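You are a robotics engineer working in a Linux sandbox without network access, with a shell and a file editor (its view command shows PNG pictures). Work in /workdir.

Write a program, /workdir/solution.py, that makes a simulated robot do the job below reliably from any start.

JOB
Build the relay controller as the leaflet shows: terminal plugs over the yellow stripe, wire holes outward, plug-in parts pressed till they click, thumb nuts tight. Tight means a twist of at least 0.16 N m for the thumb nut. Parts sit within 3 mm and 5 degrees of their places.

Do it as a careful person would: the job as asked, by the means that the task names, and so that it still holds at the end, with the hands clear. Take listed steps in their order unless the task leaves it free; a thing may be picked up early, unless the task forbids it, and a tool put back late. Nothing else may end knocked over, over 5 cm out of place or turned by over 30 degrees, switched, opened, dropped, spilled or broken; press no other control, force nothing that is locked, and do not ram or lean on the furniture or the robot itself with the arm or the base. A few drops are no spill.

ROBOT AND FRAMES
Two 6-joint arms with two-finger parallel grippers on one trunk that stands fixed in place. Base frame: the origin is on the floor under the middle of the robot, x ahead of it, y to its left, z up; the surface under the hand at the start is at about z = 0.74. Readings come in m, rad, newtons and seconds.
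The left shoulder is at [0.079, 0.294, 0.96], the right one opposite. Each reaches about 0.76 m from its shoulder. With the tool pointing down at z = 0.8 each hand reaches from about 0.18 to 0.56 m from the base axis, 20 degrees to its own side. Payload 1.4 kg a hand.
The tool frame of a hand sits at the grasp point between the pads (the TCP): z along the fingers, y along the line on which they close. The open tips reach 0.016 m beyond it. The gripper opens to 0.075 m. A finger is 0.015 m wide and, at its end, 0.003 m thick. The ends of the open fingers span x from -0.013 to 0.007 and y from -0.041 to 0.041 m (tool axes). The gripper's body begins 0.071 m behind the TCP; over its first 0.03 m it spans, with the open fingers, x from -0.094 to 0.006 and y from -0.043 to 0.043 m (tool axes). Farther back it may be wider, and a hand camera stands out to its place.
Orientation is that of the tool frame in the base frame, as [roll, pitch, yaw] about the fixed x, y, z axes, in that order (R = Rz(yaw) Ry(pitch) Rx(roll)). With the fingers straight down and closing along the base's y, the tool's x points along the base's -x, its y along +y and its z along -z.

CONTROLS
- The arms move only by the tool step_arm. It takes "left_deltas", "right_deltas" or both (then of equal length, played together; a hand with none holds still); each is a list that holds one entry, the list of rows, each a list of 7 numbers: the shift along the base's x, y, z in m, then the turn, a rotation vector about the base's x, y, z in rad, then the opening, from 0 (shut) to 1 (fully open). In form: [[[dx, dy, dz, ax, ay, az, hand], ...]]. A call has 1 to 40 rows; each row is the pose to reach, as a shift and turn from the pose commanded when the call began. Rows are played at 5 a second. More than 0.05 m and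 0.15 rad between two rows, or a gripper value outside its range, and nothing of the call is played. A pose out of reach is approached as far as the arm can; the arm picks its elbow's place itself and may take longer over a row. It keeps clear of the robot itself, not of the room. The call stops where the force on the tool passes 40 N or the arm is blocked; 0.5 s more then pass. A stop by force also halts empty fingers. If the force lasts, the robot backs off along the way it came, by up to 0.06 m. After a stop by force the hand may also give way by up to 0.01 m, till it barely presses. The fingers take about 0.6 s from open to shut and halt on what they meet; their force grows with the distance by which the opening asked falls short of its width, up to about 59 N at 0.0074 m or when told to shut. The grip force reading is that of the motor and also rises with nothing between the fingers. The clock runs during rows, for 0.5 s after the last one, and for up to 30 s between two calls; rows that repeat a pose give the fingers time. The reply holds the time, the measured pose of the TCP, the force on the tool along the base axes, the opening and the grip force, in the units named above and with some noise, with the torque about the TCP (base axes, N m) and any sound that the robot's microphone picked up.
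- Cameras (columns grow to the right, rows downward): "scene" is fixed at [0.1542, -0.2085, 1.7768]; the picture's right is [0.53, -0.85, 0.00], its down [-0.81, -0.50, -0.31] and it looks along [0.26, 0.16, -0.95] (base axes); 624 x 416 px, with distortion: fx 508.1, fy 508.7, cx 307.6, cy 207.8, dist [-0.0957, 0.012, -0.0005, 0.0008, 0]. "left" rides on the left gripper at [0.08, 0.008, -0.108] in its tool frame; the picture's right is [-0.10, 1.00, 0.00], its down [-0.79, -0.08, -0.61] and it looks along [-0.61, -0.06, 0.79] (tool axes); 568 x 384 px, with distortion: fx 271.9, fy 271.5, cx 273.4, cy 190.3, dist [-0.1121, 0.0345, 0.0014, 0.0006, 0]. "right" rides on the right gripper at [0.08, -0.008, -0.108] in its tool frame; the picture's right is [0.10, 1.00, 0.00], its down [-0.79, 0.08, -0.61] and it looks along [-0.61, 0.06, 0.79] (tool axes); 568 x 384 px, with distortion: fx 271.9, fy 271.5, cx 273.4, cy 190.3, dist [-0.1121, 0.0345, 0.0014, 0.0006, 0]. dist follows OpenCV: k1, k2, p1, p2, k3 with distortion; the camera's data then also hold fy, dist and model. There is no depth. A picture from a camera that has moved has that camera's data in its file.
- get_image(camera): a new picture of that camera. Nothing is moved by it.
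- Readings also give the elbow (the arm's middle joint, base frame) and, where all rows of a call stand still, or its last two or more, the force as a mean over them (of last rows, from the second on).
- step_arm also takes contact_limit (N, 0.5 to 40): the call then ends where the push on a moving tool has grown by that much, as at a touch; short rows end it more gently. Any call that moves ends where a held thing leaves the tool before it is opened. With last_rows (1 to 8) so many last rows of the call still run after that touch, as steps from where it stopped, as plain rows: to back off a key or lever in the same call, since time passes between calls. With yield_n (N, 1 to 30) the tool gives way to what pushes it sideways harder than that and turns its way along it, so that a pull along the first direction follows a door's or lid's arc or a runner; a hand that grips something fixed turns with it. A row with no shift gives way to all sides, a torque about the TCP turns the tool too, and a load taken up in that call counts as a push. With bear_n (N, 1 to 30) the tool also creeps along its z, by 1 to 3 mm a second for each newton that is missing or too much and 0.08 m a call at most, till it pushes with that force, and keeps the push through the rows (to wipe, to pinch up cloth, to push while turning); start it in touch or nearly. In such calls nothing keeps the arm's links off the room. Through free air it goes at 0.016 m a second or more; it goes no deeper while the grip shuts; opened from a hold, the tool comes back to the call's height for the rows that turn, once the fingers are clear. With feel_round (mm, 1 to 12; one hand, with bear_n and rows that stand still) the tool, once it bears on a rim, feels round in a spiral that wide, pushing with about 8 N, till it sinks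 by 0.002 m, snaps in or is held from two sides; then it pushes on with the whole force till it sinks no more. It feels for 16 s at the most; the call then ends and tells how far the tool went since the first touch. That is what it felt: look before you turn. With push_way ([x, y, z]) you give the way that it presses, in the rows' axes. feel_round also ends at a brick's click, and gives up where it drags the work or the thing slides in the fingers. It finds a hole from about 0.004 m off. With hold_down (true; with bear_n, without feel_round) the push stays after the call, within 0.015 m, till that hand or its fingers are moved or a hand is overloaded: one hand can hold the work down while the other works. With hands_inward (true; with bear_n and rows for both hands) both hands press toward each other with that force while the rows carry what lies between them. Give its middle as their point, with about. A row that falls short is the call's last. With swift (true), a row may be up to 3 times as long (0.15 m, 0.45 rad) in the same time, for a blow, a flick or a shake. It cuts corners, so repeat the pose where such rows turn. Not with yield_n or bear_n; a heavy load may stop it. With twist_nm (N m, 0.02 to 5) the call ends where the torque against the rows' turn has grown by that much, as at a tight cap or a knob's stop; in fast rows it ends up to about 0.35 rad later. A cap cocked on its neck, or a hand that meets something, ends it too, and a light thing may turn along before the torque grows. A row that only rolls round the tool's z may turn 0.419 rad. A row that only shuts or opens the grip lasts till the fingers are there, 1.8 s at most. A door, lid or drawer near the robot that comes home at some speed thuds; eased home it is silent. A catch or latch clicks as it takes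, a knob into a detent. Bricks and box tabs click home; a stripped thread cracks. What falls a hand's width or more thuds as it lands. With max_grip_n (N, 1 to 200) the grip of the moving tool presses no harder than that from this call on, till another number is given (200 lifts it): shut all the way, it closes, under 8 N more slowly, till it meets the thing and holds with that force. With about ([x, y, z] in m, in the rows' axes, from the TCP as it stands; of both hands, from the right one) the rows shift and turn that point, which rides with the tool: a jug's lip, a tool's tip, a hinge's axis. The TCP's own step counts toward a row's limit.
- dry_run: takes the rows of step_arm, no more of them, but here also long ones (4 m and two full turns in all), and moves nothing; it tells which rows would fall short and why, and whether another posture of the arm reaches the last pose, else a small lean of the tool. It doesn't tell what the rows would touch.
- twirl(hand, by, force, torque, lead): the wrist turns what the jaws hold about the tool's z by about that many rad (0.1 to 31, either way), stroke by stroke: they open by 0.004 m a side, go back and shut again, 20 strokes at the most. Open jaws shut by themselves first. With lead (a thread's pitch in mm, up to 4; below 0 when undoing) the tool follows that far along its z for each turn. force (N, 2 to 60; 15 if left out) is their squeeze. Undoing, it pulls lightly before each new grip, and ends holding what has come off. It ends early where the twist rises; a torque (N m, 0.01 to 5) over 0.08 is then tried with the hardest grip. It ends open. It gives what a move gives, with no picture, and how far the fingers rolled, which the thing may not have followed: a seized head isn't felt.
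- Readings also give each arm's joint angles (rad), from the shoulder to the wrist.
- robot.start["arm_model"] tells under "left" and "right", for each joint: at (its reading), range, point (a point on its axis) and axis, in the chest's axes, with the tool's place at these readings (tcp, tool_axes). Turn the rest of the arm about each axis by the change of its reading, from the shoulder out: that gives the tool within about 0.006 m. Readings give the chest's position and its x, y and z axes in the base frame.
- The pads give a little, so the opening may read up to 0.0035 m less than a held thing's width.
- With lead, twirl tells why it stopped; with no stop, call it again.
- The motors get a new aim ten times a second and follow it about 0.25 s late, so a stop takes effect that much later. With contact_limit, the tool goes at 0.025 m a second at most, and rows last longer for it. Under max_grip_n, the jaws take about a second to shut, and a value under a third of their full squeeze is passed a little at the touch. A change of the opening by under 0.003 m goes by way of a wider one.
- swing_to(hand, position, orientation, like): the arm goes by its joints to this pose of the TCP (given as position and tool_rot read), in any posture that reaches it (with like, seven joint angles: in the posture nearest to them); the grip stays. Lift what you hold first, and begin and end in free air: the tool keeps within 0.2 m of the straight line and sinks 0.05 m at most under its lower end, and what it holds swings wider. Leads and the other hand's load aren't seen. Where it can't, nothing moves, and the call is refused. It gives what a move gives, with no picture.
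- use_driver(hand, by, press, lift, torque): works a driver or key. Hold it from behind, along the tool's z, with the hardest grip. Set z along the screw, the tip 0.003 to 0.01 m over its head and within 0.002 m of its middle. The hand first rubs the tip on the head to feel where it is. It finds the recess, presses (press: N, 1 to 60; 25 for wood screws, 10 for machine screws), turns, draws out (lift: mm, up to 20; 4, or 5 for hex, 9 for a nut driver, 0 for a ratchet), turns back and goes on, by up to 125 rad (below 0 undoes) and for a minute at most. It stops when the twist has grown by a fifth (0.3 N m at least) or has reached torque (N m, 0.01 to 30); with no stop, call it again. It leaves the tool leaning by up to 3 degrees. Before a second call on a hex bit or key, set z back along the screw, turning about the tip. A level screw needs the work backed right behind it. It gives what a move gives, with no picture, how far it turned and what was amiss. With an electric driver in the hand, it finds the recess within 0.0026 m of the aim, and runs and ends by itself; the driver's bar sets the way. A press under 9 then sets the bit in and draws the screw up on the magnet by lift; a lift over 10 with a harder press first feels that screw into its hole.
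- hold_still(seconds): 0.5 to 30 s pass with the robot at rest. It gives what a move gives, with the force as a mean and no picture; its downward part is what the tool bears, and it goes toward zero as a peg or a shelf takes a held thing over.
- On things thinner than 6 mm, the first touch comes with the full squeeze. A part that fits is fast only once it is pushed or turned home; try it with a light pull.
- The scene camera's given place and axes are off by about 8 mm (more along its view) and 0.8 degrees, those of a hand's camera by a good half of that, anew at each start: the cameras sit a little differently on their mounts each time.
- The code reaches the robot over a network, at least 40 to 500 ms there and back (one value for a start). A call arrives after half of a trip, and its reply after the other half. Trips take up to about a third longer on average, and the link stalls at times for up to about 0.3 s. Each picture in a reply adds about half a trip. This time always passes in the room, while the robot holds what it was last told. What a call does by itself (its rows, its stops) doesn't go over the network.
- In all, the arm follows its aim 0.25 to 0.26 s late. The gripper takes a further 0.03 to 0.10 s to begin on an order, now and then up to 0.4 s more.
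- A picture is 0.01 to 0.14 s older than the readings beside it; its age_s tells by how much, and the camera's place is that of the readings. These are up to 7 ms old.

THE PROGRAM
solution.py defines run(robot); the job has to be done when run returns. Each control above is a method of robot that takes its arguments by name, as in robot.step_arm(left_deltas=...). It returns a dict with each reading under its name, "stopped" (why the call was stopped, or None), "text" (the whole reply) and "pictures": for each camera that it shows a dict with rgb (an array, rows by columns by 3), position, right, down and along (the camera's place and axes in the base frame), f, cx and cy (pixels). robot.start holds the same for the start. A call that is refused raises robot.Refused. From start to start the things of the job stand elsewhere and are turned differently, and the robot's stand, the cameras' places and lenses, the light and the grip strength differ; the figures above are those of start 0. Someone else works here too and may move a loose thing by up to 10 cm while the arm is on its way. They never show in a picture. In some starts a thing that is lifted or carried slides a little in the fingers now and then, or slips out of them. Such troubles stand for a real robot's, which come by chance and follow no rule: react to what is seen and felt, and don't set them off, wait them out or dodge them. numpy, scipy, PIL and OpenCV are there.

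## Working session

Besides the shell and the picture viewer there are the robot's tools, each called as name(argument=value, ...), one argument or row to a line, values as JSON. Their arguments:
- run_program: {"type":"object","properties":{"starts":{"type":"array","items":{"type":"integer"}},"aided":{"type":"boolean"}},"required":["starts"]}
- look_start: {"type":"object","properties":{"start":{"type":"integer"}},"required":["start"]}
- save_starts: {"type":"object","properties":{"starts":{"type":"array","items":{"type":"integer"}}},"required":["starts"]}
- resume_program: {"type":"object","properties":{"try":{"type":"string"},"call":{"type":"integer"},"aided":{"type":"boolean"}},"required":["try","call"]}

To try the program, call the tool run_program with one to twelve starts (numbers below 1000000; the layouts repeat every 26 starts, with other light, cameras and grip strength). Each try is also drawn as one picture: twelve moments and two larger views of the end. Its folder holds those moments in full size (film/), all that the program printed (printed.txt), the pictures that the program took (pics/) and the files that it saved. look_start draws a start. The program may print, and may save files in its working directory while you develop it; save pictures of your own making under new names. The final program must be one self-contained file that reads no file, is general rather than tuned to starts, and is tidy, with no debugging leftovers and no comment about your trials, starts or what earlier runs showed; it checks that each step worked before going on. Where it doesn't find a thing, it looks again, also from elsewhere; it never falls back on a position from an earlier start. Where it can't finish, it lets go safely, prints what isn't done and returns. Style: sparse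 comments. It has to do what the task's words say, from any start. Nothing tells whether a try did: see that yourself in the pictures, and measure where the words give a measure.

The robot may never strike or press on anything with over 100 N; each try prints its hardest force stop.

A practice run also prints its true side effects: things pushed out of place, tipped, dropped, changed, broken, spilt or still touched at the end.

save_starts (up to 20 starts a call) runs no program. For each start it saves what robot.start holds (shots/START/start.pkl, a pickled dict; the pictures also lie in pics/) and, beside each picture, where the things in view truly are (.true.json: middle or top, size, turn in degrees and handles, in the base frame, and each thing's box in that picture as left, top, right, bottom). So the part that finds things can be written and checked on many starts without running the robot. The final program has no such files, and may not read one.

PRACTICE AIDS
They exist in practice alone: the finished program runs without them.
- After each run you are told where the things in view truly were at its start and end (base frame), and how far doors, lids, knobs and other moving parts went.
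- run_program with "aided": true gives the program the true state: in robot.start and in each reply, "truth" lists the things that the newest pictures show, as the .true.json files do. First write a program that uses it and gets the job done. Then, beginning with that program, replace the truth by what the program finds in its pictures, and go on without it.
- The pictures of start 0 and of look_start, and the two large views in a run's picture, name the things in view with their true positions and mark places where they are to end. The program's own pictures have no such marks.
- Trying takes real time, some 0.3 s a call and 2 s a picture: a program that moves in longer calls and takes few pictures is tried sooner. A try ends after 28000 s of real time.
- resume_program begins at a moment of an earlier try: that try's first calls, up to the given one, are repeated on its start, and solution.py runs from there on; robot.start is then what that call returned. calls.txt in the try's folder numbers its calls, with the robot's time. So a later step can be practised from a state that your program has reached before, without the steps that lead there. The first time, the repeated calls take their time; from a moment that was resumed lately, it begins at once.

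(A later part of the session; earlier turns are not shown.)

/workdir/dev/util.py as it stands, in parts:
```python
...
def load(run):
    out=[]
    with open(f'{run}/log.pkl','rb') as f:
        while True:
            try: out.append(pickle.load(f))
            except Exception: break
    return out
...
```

```bash
cd /workdir && cat src/30_models.py src/35_calib.py
```

```text
# ---------------------------------------------------------------- the kit
# All places are in the mat's frame: origin under the middle of the base plate, x away from the yellow stripe.
# A part's own frame has these axes once it is fitted, and its origin in the middle of its underside.

CORNERS = list(itertools.product((1, -1), (1, -1)))
TABLE_Z = -8 * MM
PLATE_Z = 5 * MM
STUD_TOP = 67 * MM
STUDS = [np.array([52.5 * a, 80 * b]) * MM for a, b in CORNERS]


def around(middle, half):
    return middle - half, middle + half


def level(z):
    return z, z


def fixture_solids():
    solids = [box((-93.7, 203.6), 388.6, (-8, 0), "mat", "pale", 0.3),
              box(73.1, 103.9, (0, 5), "pale", "mat", 0.5),
              box((-73.3, -63.8), 60.2, level(5), "amber"),
              box((187.7, 199.8), 55, level(0), "amber", weight=0.5)]
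    for a, b in CORNERS:
        solids += [box(around(25 * a, 7.1), around(97 * b, 2.1), level(5), "dark", "pale"),
                   rod(52.5 * a, 80 * b, 2.35, (5, 67), "any", weight=0.3),
                   box((73.4 * a, 82.6 * a), (75 * b, 113.6 * b), (0, 4.5), "dark"),
                   box((50 * a, 82.6 * a), (104.6 * b, 113.6 * b), (0, 4.5), "dark")]
    solids += [box((-69.8, 39.9), around(y, 3.95), (0, 7.8), "dark", "mat") for y in (195, 295, -195, -295)]
    return solids + [rod(x, y, 1.8, (0, 7), "any", weight=0) for x in (100, 165) for y in range(-300, -100, 50)]


FIXTURE = Shape(fixture_solids(), 6)
MAT_POINTS = np.array([(x, y, 0) for x in range(-85, 200, 15) for y in range(-375, 380, 15)
                       if x > 90 or abs(y) > 120]) * MM


LEAFLET = Shape([box((7, 307), 210, (-8, 0), "pale")], 100)
LEAFLET_SLOPE = 60 * DEG
LEAFLET_PRINT = Paint(Shape([box((24, 76), (-140, -62), level(0), "green"), box((35, 57), (68, 134), level(0), "green"),
                             box((20, 80), (-46, -30), level(0), "pale"), box((20, 80), (-172, -156), level(0), "pale"),
                             *(box((116, 131), around(y, 21), level(0), "green") for y in (-151, -50, 50, 151))], 100), 16)

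BOARD_Z = PLATE_Z + 12 * MM
SEAT_Z = 3 * MM
RIM_Z = 11 * MM
COVER_Z = BOARD_Z + 39.6 * MM
SOCKETS = {"relay": [(38, 0), (38, 40), (38, -40)], "processor module": [(-4, 57)],
           "green plug": [(-49.5, 28)], "orange plug": [(-49.5, -30)]}


def board_solids():
    def socket(name, length, width, colour, weight=1.0):
        return [box(around(x, length), around(y, width), (1.6, 10.9), colour, weight=weight) for x, y in SOCKETS[name]]

    return [box(62.5, 90, (0, 1.6), "green", weight=0), box(62.5, 90, level(1.6), "green"),
            *(rod(52.5 * a, 80 * b, 3.2, level(1.6), "any", "green") for a, b in CORNERS),
            *socket("relay", 16.4, 12.3, "dark"), *socket("processor module", 20.3, 15.3, "dark"),
            *socket("green plug", 9.6, 18.1, "green", 0.3), *socket("orange plug", 9.5, 14.3, "orange"),
            box(around(-6, 13), 19.1, (1.6, 27), "navy"), box(around(-6, 9), 16, level(27), "white", "navy"),
            rod(4, -52, 5, (1.6, 20), "any", weight=0.5), rod(-12, -68, 4, (1.6, 16), "any", weight=0.5)]


def cover_solids():
    return [box(62.5, 90, level(3), "any", weight=0.3), rod(0, 0, 10.9, (3, 20), "dark"),
            *(box((58.5 * a, 62.6 * a), 70, (2.6, 3.4), "dark") for a in (1, -1))]


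def tube_solids(length, colour, bore):
    return [rod(0, 0, 6.4, (0, length), colour), *(rod(0, 0, 3, level(z), bore, colour) for z in (-0.01, length))]


def plug_solids(poles, colour):
    places = 7.8 * (np.arange(poles) - (poles - 1) / 2)
    return [box(7.4, 4 * poles - 0.1, (0, 20.8), colour),
            *(box(level(-7.4), around(y, 2.4), (9.5, 16.3), "black", colour, 0.3) for y in places),
            *(rod(0, y, 2.4, level(20.8), "metal", colour, 0.3) for y in places)]


class Kind:
    """A sort of part. It is spotted by a patch of its colour and pinched at a point, across any axis with a span."""

    def __init__(self, name, solids, colour, count, pinch, spins=1, spans=None, reversible=False, patch=None):
        self.name, self.colour, self.count, self.spins, self.reversible = name, colour, count, spins, reversible
        self.large, self.round = spans is not None, spins > 2
        self.shape = Shape(solids, 5 if self.large else 2)
        self.paint = Paint(self.shape, 12 if self.large else np.median(self.shape.size) / MM / 4.5)
        self.pinch = np.array(pinch) * MM
        self.patch = self.shape.centre if patch is None else np.array(patch) * MM
        self.spans = np.array(spans) * MM if self.large else self.shape.size


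SHORT_SPACER = Kind("short spacer", tube_solids(12, "nylon", "dark"), "nylon", 4, (0, 0, 9), 24, reversible=True)
LONG_SPACER = Kind("long spacer", tube_solids(38, "dark", "dark"), "dark", 4, (0, 0, 25), 24, reversible=True)
RELAY = Kind("relay", [box(13.9, 9.9, (0, 30), "amber"), box(14.05, 10.05, (2, 8.4), "dark", weight=0.5),
                       box(10, 8.2, level(30), "pale", "amber")], "amber", 3, (0, 0, 21), 2)
ORANGE_PLUG = Kind("orange plug", plug_solids(3, "orange"), "orange", 1, (0, 0, 17))
GREEN_PLUG = Kind("green plug", plug_solids(4, "green"), "green", 1, (0, 0, 17))
MODULE = Kind("processor module", [box(17.9, 12.9, (0, 18.4), "navy"), box((-16, 4.9), 10.5, level(18.9), "metal", "navy")],
              "navy", 1, (0, 0, 16))
NUT = Kind("thumb nut", [rod(0, 0, 11.7, (3.6, 14), "red"), rod(0, 0, 6.5, (0, 3.6), "amber", weight=0.3),
                         rod(0, 0, 2.9, level(14), "black", "red")], "red", 4, (0, 0, 9.5), 24)
BOARD = Kind("board", board_solids(), "orange", 1, (-6, 0, 15), spans=(26, 38, 0), patch=(-49.5, -30, 6))
COVER = Kind("cover", cover_solids(), "dark", 1, (0, 0, 12), 2, spans=(22, 22, 0))
SMALL_KINDS = (RELAY, MODULE, GREEN_PLUG, ORANGE_PLUG, NUT, LONG_SPACER, SHORT_SPACER)


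# ---------------------------------------------------------------- the gripper

# The outline that the hand's camera sees of a finger, in mm in the tool frame, y counted from its pad.
FINGER_OUTLINE = np.array([[7.3, 21.34, -46.35], [7.29, 7.34, -12.91], [7.06, 2.53, 14.69], [6.39, 0.05, 14.67],
                           [-4.11, 0.14, 15.15], [-16.57, 0.11, 1.28], [-48.42, 2.29, -33.78]]) * MM
FINGER_HULLS = [np.array(hull) * MM for hull in (
    [[7, 0, 15], [7, 2.5, 15], [-4, 0, 15], [-4, 2.5, 15], [7.3, 0, -13], [7.3, 7.4, -13], [-29, 0, -13], [-29, 7.4, -13]],
    [[7.3, 0, -13], [7.3, 7.4, -13], [-29, 0, -13], [-29, 7.4, -13], [7.3, 24, -52], [7.3, 24, -71], [7.3, 1, -71],
     [-65, 2, -52], [-65, 24, -52], [-80, 2, -71], [-80, 24, -71]])]
PALM_HULL = np.array(list(itertools.product((-94, 7), (-58, 58), (-63, -100)))) * MM
FULL_OPENING = 0.075
PINCH = np.array([0, 0, 9]) * MM


def finger_probes():
    points = []
    for z in (15, 11, 6, 0, -7, -15, -24, -34, -46, -58):
        back, thickness = np.interp(z, (-58, 1, 15), (-72, -17, -5)), np.interp(z, (-50, -13, 15), (23, 7.4, 3))
        points += itertools.product(np.linspace(back, 7, 2 + int((7 - back) / 8)), (0, thickness), (z,))
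    return np.array(points) * MM


FINGER_PROBES = finger_probes()
BODY_PROBES = np.vstack([
    list(itertools.product(np.linspace(-94, 7, 9), np.linspace(-48, 48, 9), (-68,))),
    list(itertools.product((-96, -45, 0), (-45, 0, 45), (-100, -135, -170))),
    apply(shift(80, 0, -108) @ turn(1, -38 * DEG), list(itertools.product((-24, 0, 24), (-30, -15, 0, 15, 30), (5, -12, -30))))]) * MM


def gripper_probes(width):
    finger = FINGER_PROBES + EY * width / 2
    return np.vstack([finger, finger * [1, -1, 1], BODY_PROBES])


class Fingers:
    """The outline of both fingers at one opening, for matching like a Shape."""

    def __init__(self, width):
        self.weight = np.ones(1)
        self.colour, self.outside = (np.array([COLOUR_NAMES.index(c)]) for c in ("dark", "any"))
        rows = []
        for a, b, n in zip(FINGER_OUTLINE, FINGER_OUTLINE[1:], (16, 12, 2, 2, 4, 24)):
            along = unit(b - a)
            for t, side in itertools.product((np.arange(n) + 0.5) / n, (1, -1)):
                rows.append(np.array([a + t * (b - a) + EY * width / 2, along, np.cross(along, EX - EZ)]) * [1, side, 1])
        self.rows = np.array(rows)

    def edges(self, eye):
        n = len(self.rows)
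        return np.zeros(n, int), *self.rows.transpose(1, 0, 2), np.ones(n, bool)


def gripper_mask(shot, mount, width):
    hulls = [(hull + EY * width / 2) * [1, side, 1] for hull in FINGER_HULLS for side in (1, -1)] + [PALM_HULL]
    return cv2.dilate(np.uint8(shot_at(shot, mount).without(hulls).blocked), np.ones((5, 5), np.uint8)) > 0


# ---------------------------------------------------------------- obstacles

class Terrain:
    """The height of whatever stands on the table, on a grid."""

    CELL = 0.002
    ORIGIN = np.array([-0.2, -0.64])
    CELLS = np.array([420, 640])

    def __init__(self, things, ground=None):
        self.heights = np.full(self.CELLS, TABLE_Z, np.float32) if ground is None else ground.heights.copy()
        self.grown = {0: self.heights}
        for shape, T in things:
            self.stamp(shape, T)

    def cells(self, points):
        index = np.clip(np.rint((points[..., :2] - self.ORIGIN) / self.CELL).astype(int), 0, self.CELLS - 1)
        return index[..., 0], index[..., 1]

    def stamp(self, shape, T):
        rows, columns = self.cells(apply(T, shape.corners))
        index = np.mgrid[rows.min():rows.max() + 1, columns.min():columns.max() + 1].reshape(2, -1).T
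        eye = apply(T, shape.centre) + 100 * EZ
        for some in np.array_split(index, 1 + len(index) // 4000):
            rays = np.c_[some * self.CELL + self.ORIGIN, np.zeros(len(some))] - eye
            top = eye[2] * (1 - shape.entry(apply(inv(T), eye), rays @ T[:3, :3]).min(1))
            self.heights[tuple(some.T)] = np.maximum(self.heights[tuple(some.T)], top)

    def height(self, points, margin=0.0):
        n = round(margin / self.CELL)
        if n not in self.grown:
            self.grown[n] = cv2.dilate(self.heights, np.uint8(np.hypot(*np.mgrid[-n:n + 1, -n:n + 1]) < n + 0.5))
        return self.grown[n][self.cells(points)]

    def clearance(self, poses, probes, margin):
        """How far the probes of each pose stay above everything within the margin of them."""
        world = probes @ np.swapaxes(poses[..., :3, :3], -1, -2) + poses[..., None, :3, 3]
        return (world[..., 2] - self.height(world, margin)).min(-1)

# ---------------------------------------------------------------- calibration

def match_mat(shot, guess, reach, turns):
    """The mat's pose, near the guess, that best explains the blue in a picture, and how well it does."""
    cell = 0.005
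    xs, ys = np.arange(-0.15, 0.26, cell), np.arange(-0.44, 0.44, cell)
    X, Y = np.meshgrid(xs, ys, indexing="ij")
    pattern = np.where((X > -0.094) & (X < 0.204) & (abs(Y) < 0.388) & ((abs(X) > 0.075) | (abs(Y) > 0.106)), 1, -1)
    n = round(reach / cell)
    X, Y = np.meshgrid(*(a[0] + cell * np.arange(-n, len(a) + n) for a in (xs, ys)), indexing="ij")
    best = (-np.inf, guess)
    for angle in turns:
        T = guess @ turn(2, angle)
        uv = shot.project(apply(T, np.stack([X, Y, 0 * X], -1)))
        hsv = to_hsv(shot.colours(uv))
        evidence = (likeness(hsv, "mat") - 0.5 * likeness(hsv, "pale")) * shot.shows(uv)
        score = cv2.matchTemplate(np.float32(evidence), np.float32(pattern), cv2.TM_CCORR) / pattern.size
        i, j = np.unravel_index(score.argmax(), score.shape)
        if score[i, j] > best[0]:
            best = (score[i, j], T @ shift((i - n) * cell, (j - n) * cell, 0))
    return best[1], best[0]


def gravity_torques(hand, q):
    frames = joint_frames(hand, q)
    places = [f[..., :3, 3] for f in frames]
    weights = [(1, 14.4, (places[1] + places[2]) / 2), (2, 9.6, (places[2] + places[3]) / 2),
               (3, 4.6, (places[3] + places[4]) / 2 + 0.03 * frames[3][..., :3, 2]),
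               (5, 10.8, places[5] + 0.064 * frames[5][..., :3, 0])]
    torques = np.zeros(np.shape(q))
    for j in range(1, 5):
        arm = sum(w * (p - places[j]) for k, w, p in weights if k >= j)
        axis = frames[j][..., :3, JOINT_AXES[j]]
        torques[..., j] = arm[..., 0] * axis[..., 1] - arm[..., 1] * axis[..., 0]
    return torques


class Calibration:
    """Where the tool truly is, in the mat's frame, for given motor angles; learnt from the hand's pictures.

    The unknowns are the errors of the arm's foot and of its tool, the joints' offsets and their sag."""

    PRIOR = np.r_[np.zeros(18), 0, 0.001, 0, 0.008, 0.008, 0]
    DOUBT = np.r_[0.02, 0.02, 0.006, 0.015, 0.015, 0.03, [0.002] * 3, [0.006] * 3, [0.03] * 6,
                  1e-6, 0.002, 0.003, 0.006, 0.006, 1e-6]
    PLAY = np.array([2.2, 1.2, 1.2, 1.5, 1.5, 1.5]) * 1e-3

    def __init__(self, hand, site):
        self.hand, self.site = hand, site
        self.x, self.doubt = self.PRIOR.copy(), np.diag(self.DOUBT ** 2)
        self.records = []

    def foot(self, x):
        at = pose(p=shoulder(self.hand))
        return inv(self.site) @ at @ nudge(x[:6]) @ inv(at)

    def bend(self, x, torques):
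        return x[12:18] + x[18:] * torques + 0.0015 * np.tanh(torques / 0.05)

    def tool(self, q, x=None, torques=None):
        x = self.x if x is None else x
        torques = gravity_torques(self.hand, q) if torques is None else torques
        return self.foot(x) @ forward(self.hand, q + self.bend(x, torques)) @ nudge(x[6:12])

    def joints(self, T):
        q = inverse(self.hand, inv(self.foot(self.x)) @ T @ inv(nudge(self.x[6:12])))
        return q - self.bend(self.x, gravity_torques(self.hand, q))

    def slopes(self, q):
        torques = gravity_torques(self.hand, q)
        T = self.tool(q, self.x, torques)
        return T, np.stack([offset_of(self.tool(q, self.x + step, torques), T) for step in 1e-6 * np.eye(24)], -1) / 1e-6

    def joint_slopes(self, q):
        return offset_of(self.tool(q + 1e-6 * np.eye(6)), self.tool(q)).T / 1e-6

    def scatter(self, q):
        J = self.joint_slopes(q) * self.PLAY
        return J @ J.T + spread(0.0002, 0.0005)

    def doubt_at(self, q):
        J = self.slopes(q)[1]
        return J @ self.doubt @ J.T + self.scatter(q)

    def learn(self, q, T, info):
        """Takes in a measured tool pose, unless a posture like it is on record."""
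        if any(abs(q - known).max() < 0.12 for known, _, _ in self.records):
            return
        weight = np.linalg.solve(np.eye(6) + info @ self.scatter(q), info)
        self.records = self.records[-79:] + [(q, T, weight)]
        qs, poses, weights = map(np.array, zip(*self.records))
        prior = np.diag(self.DOUBT ** -2.0)
        for _ in range(3 if len(qs) < 6 else 1):
            predicted, J = self.slopes(qs)
            miss = offset_of(predicted, poses)
            strain = np.einsum("ni,nij,nj->n", miss, weights, miss) * (len(qs) >= 6)
            JW = np.einsum("nip,nij,n->pnj", J, weights, 1 / (1 + strain / 40)).reshape(24, -1)
            self.doubt = np.linalg.inv(JW @ J.reshape(-1, 24) + prior)
            self.x = self.x - self.doubt @ (JW @ miss.ravel() + prior @ (self.x - self.PRIOR))


def lever(arm):
    """Maps a shift and turn about one point to the same about a point this far from it."""
    A = np.eye(6)
    A[:3, 3:] = np.cross(np.eye(3), arm).T
    return A


class HandCamera:
    def __init__(self, calibration, mount):
        self.calibration, self.nominal, self.mount = calibration, mount, mount
        self.gain = np.full(3, 1 / 255, np.float32)

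    def find_mount(self, pictures):
        """Finds how the camera sits on the hand from pictures of the open fingers."""
        shots = [shot_at(Shot(picture), self.nominal) for picture in pictures]
        for shot in shots:
            shot.balance()
        fingers = [(Fingers(FULL_OPENING), np.eye(4))]
        starts = [self.nominal @ nudge(np.r_[step, 0, 0, 0]) for step in 0.005 * np.r_[[0 * EX], np.eye(3), -np.eye(3)]]
        fits = [fit_camera([shot_at(s, start) for s in shots], fingers, (24, 12, 6, 3), spread(0.006, 0.004))
                for start in starts]
        rough = pose(self.nominal[:3, :3], max(fits, key=lambda fit: fit[2])[0][:3, 3])
        self.mount, _, share = fit_camera([shot_at(s, rough) for s in shots], fingers, (5, 3, 2, 1.5), spread(0.01, 0.008))
        return share

    def locate(self, picture, q, width, scenery, others):
        """The picture as a Shot whose pose is fitted to the scenery in it."""
        calibration, shot = self.calibration, Shot(picture)
        tool = calibration.tool(q)
        shot.T = tool @ self.mount
        shot.blocked = gripper_mask(shot, self.mount, width)
        if not shot.balance(MAT_POINTS):
            shot.gain = self.gain
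        self.gain = shot.gain
        to_camera = lever(shot.eye - tool[:3, 3])
        doubt = to_camera @ calibration.doubt_at(q) @ to_camera.T
        blur = shot.focal[0] * np.sqrt(np.trace(doubt[:3, :3]) / 0.2 ** 2 + np.trace(doubt[3:, 3:]))
        reaches = [r for r in (30, 18, 10, 6) if r < 2.2 * blur] + [4, 2]
        predicted = shot.T
        if not calibration.records:
            shot.T = inv(match_mat(shot, np.eye(4), 0.08, np.arange(-8, 9, 2) * DEG)[0]) @ shot.T
        camera, info, shot.share = fit_camera([shot], scenery, reaches, 2 * doubt, others, 1.3 * reaches[0])
        if shot.share > 0.35:
            shot.T = camera
            calibration.learn(q, camera @ inv(self.mount), to_camera.T @ info @ to_camera)
        else:
            shot.T = predicted
        shot.tool = shot.T @ inv(self.mount)
        return shot
```

```bash
cd /workdir && cat src/40_arm.py src/50_find.py
```

```text
# ---------------------------------------------------------------- the arms

class Mishap(Exception):
    """A step didn't go as meant."""


class Arm:
    """One arm with its camera. Poses are in the mat's frame, but for aim and reading, which are the motors' own."""

    FRICTION = np.array([5, 13, 10, 7, 6, 7]) * 1e-3
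    BULK = np.array([[85, 0, -115], [0, 0, 0], [-44, 40, -85], [-44, -40, -85], [-80, 0, -85]]) * MM
    TRUNK = np.array([0.09, 0.18, 0.165, 0.165, 0.16])
    SHAKE = np.array([2, -1.7, 1.4, -1.15, 0.9, -0.7, 0.5, -0.3, 0])

    def __init__(self, robot, hand, site):
        self.robot, self.hand = robot, hand
        self.take(robot.start)
        self.aim, self.adrift = self.reading, False
        self.opening, self.load, self.trim = FULL_OPENING, np.zeros((0, 3)), np.eye(4)
        self.calibration = Calibration(hand, site)
        picture = robot.start["pictures"][hand]
        self.camera = HandCamera(self.calibration, inv(self.reading) @ Shot(picture).T)
        self.camera.find_mount([picture])
        self.rest = inverse(hand, tool_pose([0.27, 0.47 * SIDE[hand], 0.98], 0.4 * SIDE[hand]))

    def take(self, reply):
        hand, side = self.hand, SIDE[self.hand]
        self.reading = pose(Rotation.from_euler("xyz", reply[hand + "_tool_rot"]).as_matrix(), reply[hand + "_position"])
        a = reply[hand + "_joint angles"]
        angles = [-side * a[0], a[1], a[3] - np.pi / 2, a[4], side * (a[5] - np.pi / 2), -side * a[6]]
        self.q = (angles + inverse(hand, self.reading)) / 2
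        self.width, self.force = reply[hand + "_grip_width"], np.array(reply[hand + "_ft_force"])
        self.text, self.stopped = reply["text"].lower(), reply.get("stopped")

    @property
    def tool(self):
        return self.calibration.tool(self.q) @ self.trim

    def joints(self, T):
        return self.calibration.joints(T @ inv(self.trim))

    def room(self, q):
        """Roughly how far the hand stays from the trunk."""
        T = forward(self.hand, q)
        return (T[..., 0, :3] @ self.BULK.T + T[..., 0, 3:] - self.TRUNK).min(-1)

    def strain(self, T):
        """A cost for tool poses that grows toward the arm's limits; infinite where they can't be reached."""
        q = self.calibration.joints(T)
        margin = np.minimum(joint_margin(q), 4 * self.room(q))
        return np.where(margin > 0.03, np.interp(margin, (0.03, 0.12, 0.35, 1), (2, 0.6, 0.1, 0)), np.inf)

    def allows(self, path):
        """Asks the robot whether a path near the trunk keeps clear of it."""
        if self.room(path).min() > 0.09:
            return True
        path = path[np.unique(np.linspace(0, len(path) - 1, 36).astype(int))]
        rows = np.c_[offset_of(forward(self.hand, path), self.aim), np.full(len(path), self.opening / FULL_OPENING)]
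        try:
            return "fall short" not in self.robot.dry_run(**{self.hand + "_deltas": [rows.tolist()]})["text"]
        except self.robot.Refused:
            return False

    def reaches(self, T, height):
        """Whether the hand can come down to this pose from that far above."""
        down = self.lifted(self.calibration.joints(T), height)[::-1]
        if self.room(down).min() > 0.09:
            return True
        return self.allows(np.vstack([self.arc(inverse(self.hand, self.aim), down[0], 1.0), down]))

    @staticmethod
    def arc(start, goal, bulge):
        share = np.linspace(0, 1, 2 + int((abs(goal - start).max() + bulge / 2) / 0.03))[:, None]
        return start + share * (goal - start) + bulge * np.sqrt(share * (1 - share)) * [0, 0.5, -0.7, 0.1, 0, 0]

    def call(self, name, **arguments):
        try:
            self.take(getattr(self.robot, name)(**arguments))
        except self.robot.Refused as refusal:
            raise Mishap(f"the robot refused: {refusal}") from None

    def play(self, poses, **options):
        """Plays poses of the motors' frame as rows."""
        for some in np.array_split(poses, 1 + (len(poses) - 1) // 40):
            rows = np.c_[offset_of(some, self.aim), np.full(len(some), self.opening / FULL_OPENING)]
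            self.call("step_arm", **{self.hand + "_deltas": [rows.tolist()]}, **options)
            fell_short = "out of reach" in self.text or "robot's body" in self.text
            if self.stopped or fell_short or "bear_n" in options:
                self.aim, self.adrift = self.reading, True
                return not (self.stopped or fell_short)
            self.aim = some[-1]
        return True

    def follow(self, path, speed=1.0, **options):
        """Follows a path of joint angles, starting and ending gently."""
        poses = forward(self.hand, path)
        steps = offset_of(poses[1:], poses[:-1])
        way = np.r_[0, np.cumsum(np.maximum(norm(steps[:, :3]) / 0.047, norm(steps[:, 3:]) / 0.142) + 1e-9)]
        for n in itertools.count(1):
            paces = np.minimum(speed, 0.4 * np.minimum(np.arange(n, 0, -1), np.arange(n) + 1.3))
            if paces.sum() >= way[-1]:
                break
        stations = np.cumsum(paces) * way[-1] / paces.sum()
        return self.play(forward(self.hand, np.column_stack([np.interp(stations, way, a) for a in path.T])), **options)

    def lifted(self, q, height):
        """A path straight up, or back from the shoulder where the arm is stretched."""
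        n = 1 + int(height / 0.015)
        path = [q]
        for _ in range(n):
            T = forward(self.hand, path[-1])
            up = inverse(self.hand, raised(T, height / n))
            if joint_margin(up) < min(0.03, joint_margin(q)):
                up = path[-1] - np.eye(6)[1] * height / n / norm((T[:3, 3] - shoulder(self.hand))[:2])
            path.append(up)

    def route(self, start, goal, terrain, bulge):
        probes = np.vstack([gripper_probes(max(self.width, self.opening)), self.load])
        ends = self.calibration.tool(np.array([start, goal]))[:, 2, 3]
        for height in np.arange(ends.min(), 0.3 + ends.max(), 0.012):
            up, down = (self.lifted(q, max(height - z, 0)) for q, z in zip((start, goal), ends))
            across = self.arc(up[-1], down[-1], bulge)
            if terrain.clearance(self.calibration.tool(across), probes, 0.014).min() > 0.02:
                break
        return np.vstack([up, across, down[::-1]])

    def travel(self, goal, terrain, speed=1.0):
        """Goes to these joint angles over everything that is in the way."""
        if self.adrift:
            self.regain(terrain)
        self.trim = np.eye(4)
        for bulge in (0, 0.5, 1.0):
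            path = self.route(inverse(self.hand, self.aim), goal, terrain, bulge)
            if self.allows(path):
                break
        if not self.follow(path, speed):
            raise Mishap(f"the {self.hand} arm was held up: {self.stopped}")

    def regain(self, terrain):
        """Rises to free air and sets the aim anew, since a stop leaves it unknown."""
        low = 0.02 - terrain.clearance(self.tool, np.vstack([gripper_probes(self.width), self.load]), 0.01)
        if low > 0:
            self.follow(self.lifted(inverse(self.hand, self.aim), low + 0.008), 0.6)
        q = np.clip(self.q, Q_LOW + 0.04, Q_HIGH - 0.04)
        T, side = forward(self.hand, q), SIDE[self.hand]
        like = [-side * q[0], q[1], 0, q[2] + np.pi / 2, q[3], side * q[4] + np.pi / 2, -side * q[5]]
        self.call("swing_to", hand=self.hand, position=T[:3, 3].tolist(), like=[float(a) for a in like],
                  orientation=Rotation.from_matrix(T[:3, :3]).as_euler("xyz").tolist())
        self.aim, self.adrift = T, False

    def glide(self, T, speed=0.25, **options):
        """A short straight move, with the aim led by as much as the joints' friction holds them back."""
        start = self.tool
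        path = self.joints(np.array([blend(start, T, share) for share in np.linspace(0, 1, 9)]))
        path += 0.75 * np.clip(2 * (path[-1] - path[0]), -self.FRICTION, self.FRICTION)
        path = np.clip(path, Q_LOW + 0.02, Q_HIGH - 0.02)
        return self.follow(np.vstack([inverse(self.hand, self.aim), path]), speed, **options)

    def settle(self, T):
        """Comes to rest at a pose close by, shaking the friction out of the joints."""
        path = np.clip(self.joints(T) + self.SHAKE[:, None] * self.FRICTION, Q_LOW + 0.02, Q_HIGH - 0.02)
        return self.play(forward(self.hand, path))

    def grip(self, opening, **options):
        self.opening = min(opening, FULL_OPENING)
        return self.play(np.array([self.aim] * 2), **options)

    def picture(self):
        return self.robot.get_image(camera=self.hand)["pictures"][self.hand]


# ---------------------------------------------------------------- finding parts

YAWS = turn(2, np.arange(24) * 15 * DEG)
# Upright, upside down, and on each of the four sides.
STANCES = np.array([turn(0, 0), turn(1, np.pi), *turn(1, [np.pi / 2, -np.pi / 2]), *turn(0, [np.pi / 2, -np.pi / 2])])
HALF_TURNS = np.array([np.eye(4), turn(0, np.pi), turn(1, np.pi), turn(2, np.pi)])
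JITTER = np.random.default_rng(0).normal(size=(90, 6)) * (np.arange(90) > 0)[:, None]
LOOSE = spread(0.004, 0.15)
FLAT = spread((0.004, 0.004, 1e-5), (1e-4, 1e-4, 0.15))


class Part:
    def __init__(self, kind, T):
        self.kind, self.T = kind, T
        self.fitted = self.checked = False

    @property
    def centre(self):
        return apply(self.T, self.kind.shape.centre)


def about_centre(kind, T, turns):
    centre = pose(p=kind.shape.centre)
    return T @ centre @ turns @ inv(centre)


def tidied(kind, T):
    """The same placement of a round part, with its y axis level and, if both ends are alike, its top up."""
    if kind.reversible and T[2, 2] < 0:
        T = about_centre(kind, T, HALF_TURNS[1])
    return T @ turn(2, np.arctan2(T[2, 1], T[2, 0])) if kind.round else T


def squared(kind, T):
    """The nearest pose with one of the part's axes plumb, and how far it leans from that."""
    T = tidied(kind, T)
    k = np.argmax(abs(T[2, :3]))
    axis = np.cross(T[:3, k] * np.sign(T[2, k]), EZ)
    lean = np.arcsin(min(norm(axis), 1))
    return about_centre(kind, T, pose(rotation(T[:3, :3].T @ unit(axis) * lean))), lean


def nearest_shots(shots, point, others, count):
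    seeing = [shot for shot in shots if shot.sees(point[None], others)[0]]
    return sorted(seeing, key=lambda shot: norm(shot.eye - point))[:count]


def unexplained(kind, shots, known):
    """The pictures without the known things that could be taken for this kind of part."""
    alike = [COLOUR_NAMES.index(c) for c in (("white", "any") if kind is SHORT_SPACER else (kind.colour,))]
    hulls = [apply(T, shape.hull(i, 0.001)) for shape, T in known
             for i in ([0] if shape.size.max() < 0.05 else np.flatnonzero(np.isin(shape.colour, alike)))
             if kind is not SHORT_SPACER or shape.half[i].max() < 0.04]
    return [shot.without(hulls) for shot in shots]


def painted(paint, shots, poses):
    right, seen = paint.score(shots, poses)
    return right - 0.4 * seen


def climb(paint, shots, T, about, scales):
    """Moves a pose at random, by ever less, to where its colours fit the pictures best."""
    for shrink in (1, 0.7, 0.4):
        steps = JITTER * scales * shrink
        moves = np.tile(np.eye(4), (len(steps), 1, 1))
        moves[:, :3, :3] = Rotation.from_rotvec(steps[:, 3:]).as_matrix()
        centre = apply(T, about)
        moves[:, :3, 3] = centre + steps[:, :3] - moves[:, :3, :3] @ centre
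        T = moves[painted(paint, shots, moves @ T).argmax()] @ T
    return T


def refine(kind, shots, T, ground, others, reaches=(5, 3, 2)):
    """Fits a part's pose, stands it on what is under it if it nearly does, and rates the result."""
    T, share = fit_pose(shots, kind.shape, T, reaches, LOOSE, others)
    flat, lean = squared(kind, T)
    gap = apply(flat, kind.shape.corners)[:, 2].min() - ground.height(apply(flat, kind.shape.centre))
    if not kind.large and lean < 8 * DEG and abs(gap) < 0.004:
        flat, flat_share = fit_pose(shots, kind.shape, raised(flat, -gap), (3, 2), FLAT, others)
        if flat_share > 0.8 * share:
            T, share = flat, max(share, flat_share)
    return tidied(kind, T), share * kind.paint.rating(shots, T, others)


def identify(kind, shots, place, ground, others):
    """The pose of such a part near this place that explains the pictures best, and its rating."""
    shots = unexplained(kind, nearest_shots(shots, place, [thing for thing in others if thing[0] is LEAFLET], 5), others)
    if not shots:
        return pose(p=place), 0.0
    others = [(shape, T) for shape, T in others if shape is BOARD.shape]
    yaws = turn(2, np.arange(0, 360 / kind.spins, 3) * DEG) if kind.large else YAWS
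    stances = STANCES[[0] if kind.large else [0, 2] if kind.reversible else [0, 1, 2] if kind.round else range(6)]
    scales = np.array((0.003, 0.003, 0.003, 0.03, 0.03, 0.04) if kind.large else (0.003, 0.003, 0.0015, 0.08, 0.08, 0.15))

    def best_of(poses, count):
        poses = np.array(poses)
        return list(poses[np.argsort(-painted(kind.paint, shots, poses))[:count]])

    seeds = []
    for stance in stances:
        poses = yaws @ stance @ pose(p=-kind.patch)
        z = ground.height(place) + 0.004 * kind.large - apply(poses[0], kind.shape.corners)[:, 2].min()
        seeds.append(climb(kind.paint, shots, best_of(shift(*place[:2], z) @ poses, 1)[0], kind.patch, scales))
    seeds = best_of(seeds, 3)
    if not kind.large:
        turned = [about_centre(kind, T, pose(rotation(T[2, :3] * np.pi / 2))) for T in seeds]
        seeds = best_of(seeds + [climb(kind.paint, shots, T, kind.patch, scales) for T in turned], 4)
    fits = []
    for T in seeds:
        T = fit_pose(shots, kind.shape, T, (9, 6) if kind.large else (5,), LOOSE, others)[0]
        if not kind.large:
            T = max(about_centre(kind, T, HALF_TURNS), key=lambda twin: kind.paint.rating(shots, twin, others))
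        fits.append(refine(kind, shots, T, ground, others, (4, 2, 2)))
    return max(fits, key=lambda fit: fit[1])


def find_leaflet(shots):
    x, y, yaw = (a.ravel() for a in np.mgrid[0.22:0.4:0.012, -0.16:0.2:0.018, -0.36:0.37:0.06])
    poses = turn(2, yaw) @ turn(1, -LEAFLET_SLOPE)
    poses[:, :3, 3] = np.c_[x, y, np.full(len(x), TABLE_Z)]
    shots = nearest_shots(shots, np.array([0.32, 0.0, 0.04]), (), 5)
    scores = np.concatenate([painted(LEAFLET_PRINT, shots, some) for some in np.array_split(poses, 8)])
    return climb(LEAFLET_PRINT, shots, poses[scores.argmax()], np.zeros(3), np.array([0.005, 0.008, 0, 0, 0, 0.03]))


class Evidence:
    """How the pictures colour each spot just above the ground."""

    CELL = 0.004

    def __init__(self, shots, low, high, ground, leaflet):
        grid = np.mgrid[low[0]:high[0]:self.CELL, low[1]:high[1]:self.CELL, :1][..., 0].transpose(1, 2, 0)
        grid[..., 2] = ndimage.grey_opening(ground.height(grid), 3) + 0.007
        self.grid, self.shots, self.views = grid, shots, []
        clear = (apply(inv(leaflet), grid)[..., 2] > 0) | (abs(apply(inv(leaflet), grid)[..., 1]) > 0.215)
        for shot in shots:
            uv = shot.project(grid)
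            weight = shot.sees(grid, [(LEAFLET, leaflet)], uv) * clear / np.maximum(norm(grid - shot.eye), 0.25)
            self.views.append((np.int16(np.rint(uv)), np.float32(weight)))

    def places(self, kind, known):
        """Spots that show the kind's colour, best first."""
        found, total = 0, 2
        for shot, (uv, weight) in zip(unexplained(kind, self.shots, known), self.views):
            weight = weight * shot.shows(uv)
            found, total = found + weight * shot.like(kind.colour, uv), total + weight
        span = min(np.median(kind.shape.size), 0.026)
        found = ndimage.gaussian_filter(found / total, 0.25 * span / self.CELL)
        peaks = (found == ndimage.maximum_filter(found, 2 * round(0.7 * span / self.CELL) + 1)) & (found > 0.1)
        return self.grid[peaks][np.argsort(-found[peaks])]
```

```bash
cd /workdir && cat dev/e3.py dev/log.py dev/lib.py t7.py
```

```text
import os
AREA = np.array([(x, y, 0.005) for x in np.arange(-0.13, 0.38, 0.035) for y in np.arange(-0.51, 0.52, 0.035)])

class Outlooks:
    """The postures from which an arm can look over the table."""

    def __init__(self, arm, terrain):
        side = SIDE[arm.hand]
        bearing, out, z, roll, tilt = (a.ravel() for a in np.meshgrid(
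            np.arange(-70, 41, 11) * DEG * side, np.arange(0.24, 0.62, 0.05), (0.865, 0.95),
            np.arange(-105, 106, 30) * DEG, np.array([-20, 0, 25]) * DEG))
        T = tool_pose(np.zeros(3), bearing + roll, tilt)
        T[:, :3, 3] = np.c_[out * np.cos(bearing), out * np.sin(bearing), z] + shoulder(arm.hand) * [1, 1, 0]
        T = inv(arm.calibration.site) @ T
        T = T[arm.strain(T) < 1.2]
        T = T[terrain.clearance(T, gripper_probes(FULL_OPENING)[::7], 0.03) > 0.03]
        self.q, self.cameras = arm.calibration.joints(T), T @ arm.camera.mount
        self.frame = Shot(arm.robot.start["pictures"][arm.hand])
        self.frame.blocked = ndimage.maximum_filter(gripper_mask(self.frame, arm.camera.mount, FULL_OPENING), 31)

    def quality(self, points):
        out = np.zeros((len(self.q), len(points)), np.float32)
        for k, point in enumerate(points):
            ray = point - self.cameras[:, :3, 3]
            uv = self.frame.pixels(np.einsum("ni,nij->nj", ray, self.cameras[:, :3, :3]))
            out[:, k] = (self.frame.shows(uv, 18) * np.interp(norm(ray), (0.15, 0.33, 0.65), (1, 0.8, 0))
                         * np.interp(-unit(ray)[:, 2], (0.4, 0.65), (0, 1)))
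        return out

def run(robot):
    st = int(os.getcwd().split('start')[-1])
    scene = Shot(robot.start["pictures"]["scene"]); scene.balance()
    site, score = match_mat(scene, shift(.38, 0, .748), 0.25, np.arange(-10, 11, 2) * DEG)
    arms = [Arm(robot, h, site) for h in HANDS]
    scenery = [(FIXTURE, np.eye(4))]
    terrain = Terrain(scenery + [(LEAFLET, shift(0.25, y, TABLE_Z) @ turn(1, -LEAFLET_SLOPE)) for y in (-.06, .08)])
    for arm in arms:
        arm.camera.locate(robot.start["pictures"][arm.hand], arm.q, arm.width, scenery, [])
        arm.travel(arm.rest, terrain)
    robot.get_image(camera='scene')
    if st == 26:
        rng = np.random.default_rng(0); arm = arms[0]; res = []
        while len(res) < 400:
            b, r = rng.uniform(-1.3, 0.6), rng.uniform(0.14, 0.36)
            T = tool_pose([0.06+r*np.cos(b), 0.3+r*np.sin(b), rng.uniform(0.755, 0.87)], b+rng.uniform(-2, 2), rng.uniform(-40, 45)*DEG)
            if joint_margin(inverse('left', T)) < 0.04: continue
            Ts = forward('left', np.linspace(arm.rest, inverse('left', T), 3)[1:])
            t = robot._r.dry_run(left_deltas=[np.c_[offset_of(Ts, arm.aim), [1, 1]].tolist()])['text']; res.append((T, t))
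        robot.note('dry', res); return
    outlooks = [Outlooks(arm, terrain) for arm in arms]
    area = AREA[(AREA[:, 0] < 0.3) | (abs(AREA[:, 1]) > 0.15)]
    Q = [o.quality(area) for o in outlooks]; need = np.ones(len(area)); chosen = [[], []]
    for i in range(16):
        gains = Q[i % 2] @ need; k = gains.argmax(); chosen[i % 2].append(outlooks[i % 2].q[k]); need *= 1 - 0.75*Q[i % 2][k]
        Q[i % 2][abs(outlooks[i % 2].q - outlooks[i % 2].q[k]).max(1) < 0.4] = 0
    print(len(Q[0]), need.mean(), need.max())
    for arm, qs in zip(arms, chosen):
        for q in sorted(qs, key=lambda q: q[5]):
            arm.travel(q, terrain); s = arm.camera.locate(arm.picture(), arm.q, arm.width, scenery, []); print('%.2f' % s.share, end=' ')
        arm.travel(arm.rest, terrain)


# ---- development logger
import pickle as _pk, time as _tm, os as _os


class _Log:
    def __init__(self, robot):
        self._r = robot; self.start = robot.start; self.Refused = robot.Refused
        self._f = open('log.pkl', 'wb'); self._dump('start', {}, robot.start); self.n = 0; self.last = robot.start; self.t0 = _tm.time(); self.wall = 0
        self.pic = None

    def _dump(self, name, kw, r):
        r = dict(r); r['pictures'] = {c: {k: v for k, v in p.items() if k != 'rgb'} for c, p in r.get('pictures', {}).items()}
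        if name == 'get_image':
            fs = sorted((f for f in _os.listdir('pics') if f.endswith(kw['camera'] + '.png')), key=lambda f: int(f.split('_')[0]))
            self.pic = r['file'] = fs[-1] if fs else None
        _pk.dump((name, kw, r), self._f); self._f.flush()

    def note(self, tag, data):
        _pk.dump(('note', tag, data), self._f); self._f.flush()

    def __getattr__(self, name):
        fn = getattr(self._r, name)

        def call(**kw):
            t = _tm.time(); r = fn(**kw); self.wall += _tm.time() - t; self.n += 1; self.last = r
            self._dump(name, kw, r)
            return r
        return call


_run = run


def run(robot):
    r = _Log(robot)
    print('wall start', _tm.strftime('%H:%M:%S'))
    try:
        _run(r)
    finally:
        print('wall total %.0f in calls %.0f cpu %.0f' % (_tm.time() - r.t0, r.wall, _tm.process_time()))
import glob
for _f in sorted(glob.glob('/workdir/src/*.py')): exec(compile(open(_f).read(),_f,'exec'))
_s=open('/workdir/dev/fix.py').read().split('\n',1)[1]; exec(_s)
def replay(run):
    L=load(run); st=L[0][2]
    sc=Shot(dict(st['pictures']['scene'],rgb=cv2.imread(f'{run}/pics/000_scene.png')[:,:,::-1].copy())); sc.balance()
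    site,score=match_mat(sc,shift(.38,0,.748),0.25,np.arange(-10,11,2)*DEG)
    cams={h:HandCamera(Calibration(h,site),inv(rd(st,h))@Shot(dict(st['pictures'][h],rgb=sc.raw)).T) for h in HANDS}
    for h in HANDS: cams[h].find_mount([dict(st['pictures'][h],rgb=cv2.imread(f'{run}/pics/000_{h}.png')[:,:,::-1].copy())])
    for h in HANDS: cams[h].locate(dict(st['pictures'][h],rgb=cv2.imread(f'{run}/pics/000_{h}.png')[:,:,::-1].copy()),jq(st,h),.075,[(FIXTURE,np.eye(4))],[])
    S=[]; thing=None
    for n,kw,r in L:
        if n=='note':
            if kw=='thing': thing=r
        elif 'left_position' in r: last=r
        elif n=='get_image' and kw['camera']!='scene':
            h=kw['camera']; q=(jq(last,h)+inverse(h,rd(last,h)))/2; pred=cams[h].calibration.tool(q)
            s=cams[h].locate(dict(r['pictures'][h],rgb=rgb(run,r)),q,last[h+'_grip_width'],[(FIXTURE,np.eye(4))],[]); s.thing=thing; s.hand=h; s.file=r['file']; thing=None; s.innov=offset_of(s.tool,pred); S.append(s)
    return site,cams,S
TRUE_SITE={0:(.347,-.005),1:(.397,-.005),6:(.347,.045),7:(.347,-.155),18:(.397,-.055)}
def truth_pose(st,t):
    c=np.array(t['centre'])-[*TRUE_SITE[st],.748]
    return pose(p=c)@turn(2,(t['yaw']+90)*DEG)@shift(0,0,-t['size'][2]/2)
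def rect(s,T,xs,ys,z,sc=5,grid=10):
    X,Y=np.meshgrid(np.arange(xs,-xs,-1/sc),np.arange(ys,-ys,-1/sc),indexing='ij')
    im=np.clip(s.colours(s.project(apply(T,np.stack([X,Y,0*X+z],-1)*MM)))*255,0,255).astype(np.uint8)[:,:,::-1].copy()
    if grid:
        for x in range(-(xs//grid)*grid,xs+1,grid):
            for y in range(-(ys//grid)*grid,ys+1,grid): cv2.circle(im,(int((ys-y)*sc),int((xs-x)*sc)),2 if x%50==0 and y%50==0 else 1,(0,0,255) if x and y else (0,255,255),-1)
    return im
exec(open('dev/lib.py').read())
import time
def test(run,st):
    site,cams,S=replay(run); t=time.time()
    if len(S)>20: S=[s for s in S if not s.thing]+[s for s in S if s.thing][::6]
    leaf=find_leaflet(S); print('leaflet',leaf[:3,3],np.arctan2(-leaf[0,1],leaf[1,1])/DEG,time.time()-t)
    known=[(FIXTURE,np.eye(4))]; ground=Terrain(known)
    ev=Evidence(S,(-.14,-.52),(.4,.52),ground,leaf); print(time.time()-t)
    tr={}
    for f in glob.glob(f'shots/{st}/pics/*.true.json'):
        d=json.load(open(f)); d=d if isinstance(d,list) else d['things']
        for x in d: tr[tuple(x['centre'])]=x
    for kind in (BOARD,COVER,*SMALL_KINDS):
        res=[]
        for p in ev.places(kind,known)[:kind.count+2]:
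            T,r=identify(kind,S,p,ground,known+[(LEAFLET,leaf)]); res.append((r,T))
        out=''
        for r,T in res:
            c=apply(T,kind.shape.centre)+[*TRUE_SITE[st],.748]; x=min(tr.values(),key=lambda x:norm(c-x['centre'])); e=c-x['centre']
            out+=' | %.2f '%r+(x['name'][:3]+' %.0f %.0f %.0f t%d/%d'%(*e*1e3,np.arccos(np.clip(T[2,2],-1,1))/DEG,x['tilt'])+('' if kind.round else ' y%d'%wrap(np.arctan2(T[1,1],T[0,1])/DEG-180-x['yaw'],360/kind.spins)) if norm(e)<.012 else '(%d %d)'%tuple(T[:2,3]*1e3))
        print(kind.name[:7],'%.1f'%(time.time()-t),out)
        known+=[(kind.shape,T) for r,T in sorted(res,key=lambda x:-x[0])[:kind.count] if r>.2]
test('runs/006_start0',0)
for st in (1,6,7,18): test(f'runs/005_start{st}',st)
```

View /workdir/start0/pics/000_scene.png

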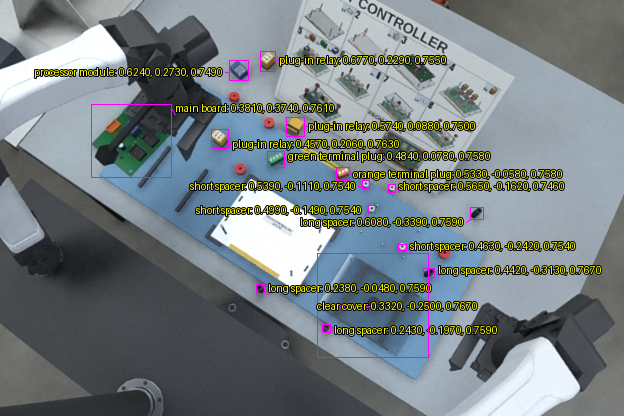

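```bash
cd /workdir && cat dev/fix.py | head -90; python3 - <<'E'
import json,glob
for st in range(26):
    tr={}
    for f in glob.glob(f'shots/{st}/pics/*.true.json'):
        d=json.load(open(f)); d=d if isinstance(d,list) else d['things']
        for x in d: tr[tuple(x['centre'])]=x
    print(st,len(tr),' '.join('%s:%d(%.2f,%.2f)'%(x['name'][:6].replace(' ',''),x['tilt'],*x['centre'][:2]) for x in tr.values() if x.get('tilt',0)>9 and 'leaf' not in x['name']))
E
```

```text
exec(open('src/10_kin.py').read()); exec(open('src/20_vision.py').read())
from dev.util import *
def rd(r,h): return pose(Rotation.from_euler('xyz', r[h+'_tool_rot']).as_matrix(), r[h+'_position'])
def jq(r,h):
    a=np.array(r[h+'_joint angles']);S=SIDE[h]
    return np.array([-S*a[0],a[1],a[3]-np.pi/2,a[4],S*(a[5]-np.pi/2),-S*a[6]])
G=dict(mx0=-95,mx1=200,my=385,px=75,py=105,pz=3,sx0=-74,sx1=-65,sy=60,ly=97,lx=25,lw=2.5,ll=7,stx=52.5,sty=80,stz=66,sr=2.5,
 bx=82,by=113,bix=76,biy=106,blx=50,bly=75,bz=6,rx0=-70,rx1=40,rw=4,rz=8,r1=190,r2=290,r3=-200,r4=-300,kx0=184,kx1=197,ky=55)
def fixture(g):
    g=type('g',(),g); z=(g.pz,g.pz)
    S=[box((g.mx0,g.mx1),g.my,(-8,0),'mat','pale',0.3),box(g.px,g.py,(0,g.pz),'pale','mat',0.5),box((g.sx0,g.sx1),g.sy,z,'amber'),box((g.kx0,g.kx1),g.ky,(0,0),'amber')]
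    for a,b in itertools.product((-1,1),(-1,1)):
        S+=[box((a*g.lx-g.ll,a*g.lx+g.ll),(b*g.ly-g.lw,b*g.ly+g.lw),z,'dark','pale'),rod(a*g.stx,b*g.sty,g.sr,(g.pz,g.stz),'any',weight=0.3),
            box((a*g.bix,a*g.bx),(b*g.bly,b*g.by),(0,g.bz),'dark'),box((a*g.blx,a*g.bx),(b*g.biy,b*g.by),(0,g.bz),'dark')]
    for y in (g.r1,g.r2,g.r3,g.r4): S.append(box((g.rx0,g.rx1),(y-g.rw,y+g.rw),(0,g.rz),'dark','mat'))
    return S
def draw(shot,items,sc=2,crop=None):
    im=cv2.resize(np.clip(shot.raw*shot.gain*255,0,255).astype(np.uint8)[:,:,::-1],None,fx=sc,fy=sc,interpolation=cv2.INTER_CUBIC)
    for shape,T in items:
        m=Matches(shot,shape,T,2); uv=shot.project(apply(T,m.points)); e=m.misses(T)
        for p,w,ee in zip(uv,m.weight,e): cv2.circle(im,tuple(np.int32(((p+.5)*sc-.5)*16)),16,(0,255,0) if w>0 and abs(ee)<1 else (255,0,255),-1,cv2.LINE_AA,4)
    return im
def shots(run):
    L=load(run); out=[]; cmd={}
    for n,kw,r in L:
        if n=='note':
            if kw=='cmd': cmd[r[0]]=r[1]
        elif 'left_position' in r: last=r
        elif n=='get_image' and kw['camera']!='scene':
            h=kw['camera']; s=Shot(dict(r['pictures'][h],rgb=rgb(run,r))); s.hand=h; s.tool=rd(last,h); s.jq=jq(last,h); s.given=s.T; s.width=last[h+'_grip_width']; s.file=r['file']; s.cmd=cmd.get(h); s.reply=last
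            s.balance(); out.append(s)
    for h in HANDS:
        op=[s for s in out if s.hand==h and s.width>0.07]
        if not op: continue
        v=np.percentile([(s.raw*s.gain).max(-1) for s in op[:40]],80,axis=0)<0.45
        v=cv2.dilate(v.astype(np.uint8),np.ones((9,9)))>0
        for s in out:
            if s.hand==h:
                s.blocked=v.copy()
                if s.width<0.07: s.blocked[145:,170:400]=True
    return out
def bundle(fn,g,fixed,views,reaches,spacing=4,prior=0.3,others=()):
    """views: [shot,T] with T (shape pose) refined per view"""
    g=dict(g); free=[k for k in g if k not in fixed]
    for reach in reaches:
        sol=fn(g); sh=Shape(sol,spacing)
        D=[]
        for k in free:
            s2=fn(dict(g,**{k:g[k]+1e-3})); D.append([(np.array([s['middle'] for s in s2])-sh.middle)*1e3,(np.array([s['half'] for s in s2])-sh.half)*1e3])
        D=np.array(D); H=np.eye(len(free))*prior; b=np.zeros(len(free)); keep=[]; tot=[0,0,0]
        for v in views:
            s,T=v[:2]; m=Matches(s,sh,T,reach,v[2] if len(v)>2 else ()); e=m.misses(T); w=m.weight*robust(e,0.5+0.35*reach); Jc=m.slopes(T,T[:3,3])
            dP=D[:,0][:,m.owner]+D[:,1][:,m.owner]*((m.points-sh.middle[m.owner])/(sh.half[m.owner]+1e-12))
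            Jg=np.einsum('pni,ni->np',dP@T[:3,:3].T,Jc[:,:3])
            Hc=np.linalg.inv(Jc.T@(Jc*w[:,None])+np.diag([1e4]*3+[1e2]*3)); X=Jg.T@(Jc*w[:,None]); bc=Jc.T@(w*e)
            H+=Jg.T@(Jg*w[:,None])-X@Hc@X.T; b+=Jg.T@(w*e)-X@Hc@bc; keep.append((Hc,X,bc)); tot[0]+=m.support(T); tot[1]+=m.worth.sum(); tot[2]+=np.median(abs(e[w>0])) if (w>0).any() else 0
        d=-np.linalg.solve(H,b)
        for k,x in zip(free,d): g[k]+=x
        for v,(Hc,X,bc) in zip(views,keep): v[1]=moved_by(v[1],-Hc@(bc+X.T@d))
    sd=np.sqrt(np.diag(np.linalg.inv(H)))
    print('share %.2f med %.2f'%(tot[0]/tot[1],tot[2]/len(views)),', '.join(f'{k}={g[k]:.2f}'+(f'(±{x:.1f})' if x>0.15 else '') for k,x in zip(free,sd)))
    return g
G=dict(mx0=-94.3,mx1=203.5,my=387.5,px=73.3,py=104.3,pz=5.6,sx0=-73.5,sx1=-64.1,sy=60,ly=97,lx=25,lw=1.9,ll=6.9,stx=52.5,sty=80,stz=67.7,sr=2.2,
 bx=82.5,by=113.5,bix=73.6,biy=105,blx=50.2,bly=75.2,bz=5,rx0=-69.6,rx1=39.7,rw=3.85,rz=7.8,r1=195.1,r2=295.1,r3=-195.1,r4=-295.1,kx0=188,kx1=199,ky=55)
def grav(h,q):
    Fr=joint_frames(h,q); P=[f[...,:3,3] for f in Fr]
    # masses: upper arm, forearm, wrist, wrist2, hand
    com=[(1,(P[1]+P[2])/2,1.47),(2,(P[2]+P[3])/2,0.98),(3,(P[3]+P[4])/2+0.03*Fr[3][...,:3,2],0.47),(4,P[4]+0.035*Fr[4][...,:3,0],0.4),(5,P[5]+0.08*Fr[5][...,:3,0],0.7)]
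    t=np.zeros(q.shape)
    for j in range(6):
        for k,c,m in com:
            if k>=j: t[...,j]+=(np.cross(c-P[j],[0,0,-9.81*m])*Fr[j][...,:3,JOINT_AXES[j]]).sum(-1)
    return t
def things(run):
    L=load(run); S={s.file:s for s in shots(run)}; out={}
    for i,(n,kw,r) in enumerate(L):
        if n=='note' and kw=='thing': out.setdefault((r['name'],r['tilt']),(r,[]))[1].append(S[L[i+1][2]['file']])
    return out,list(S.values())
def tile(ims,cols):
    H=max(i.shape[0] for i in ims);W=max(i.shape[1] for i in ims); M=np.zeros(((len(ims)+cols-1)//cols*H,cols*W,3),np.uint8)
    for k,i in enumerate(ims): M[k//cols*H:k//cols*H+i.shape[0],k%cols*W:k%cols*W+i.shape[1]]=i
    return M
def crop(im,uv,r,sc=1):
    return cv2.getRectSubPix(im,(int(2*r*sc),int(2*r*sc)),(float(round(uv[0]*sc))-.5,float(round(uv[1]*sc))-.5))
0 16 plug-i:90(0.57,0.09)
1 16 green:90(0.49,0.40) orange:90(0.62,0.17)
2 16 
3 16 plug-i:19(0.62,-0.11) orange:90(0.52,0.41)
4 16 longs:90(0.62,-0.10)
5 16 green:90(0.63,-0.02)
6 16 orange:90(0.57,0.06) proces:22(0.47,0.44)
7 16 short:90(0.57,-0.22) plug-i:90(0.40,0.26)
8 16 longs:90(0.28,-0.20) plug-i:90(0.63,0.14) orange:90(0.51,0.40) proces:15(0.61,0.25)
9 16 proces:20(0.23,-0.11)
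10 16 plug-i:90(0.63,0.01)
11 16 
12 16 plug-i:90(0.28,0.02)
13 16 proces:18(0.56,-0.20)
14 16 longs:90(0.57,-0.20) orange:90(0.58,0.24)
15 16 plug-i:90(0.58,0.17) proces:14(0.57,0.06)
16 16 proces:16(0.67,0.17)
17 16 short:90(0.54,-0.50) plug-i:90(0.42,0.32) proces:14(0.23,-0.12)
18 16 orange:90(0.62,0.27)
19 16 
20 16 short:90(0.61,-0.37) plug-i:20(0.62,0.17)
21 16 
22 16 plug-i:90(0.57,0.09)
23 16 plug-i:90(0.57,0.19) plug-i:90(0.23,-0.11)
24 16 plug-i:90(0.57,-0.01)
25 16 short:90(0.53,-0.40)
```

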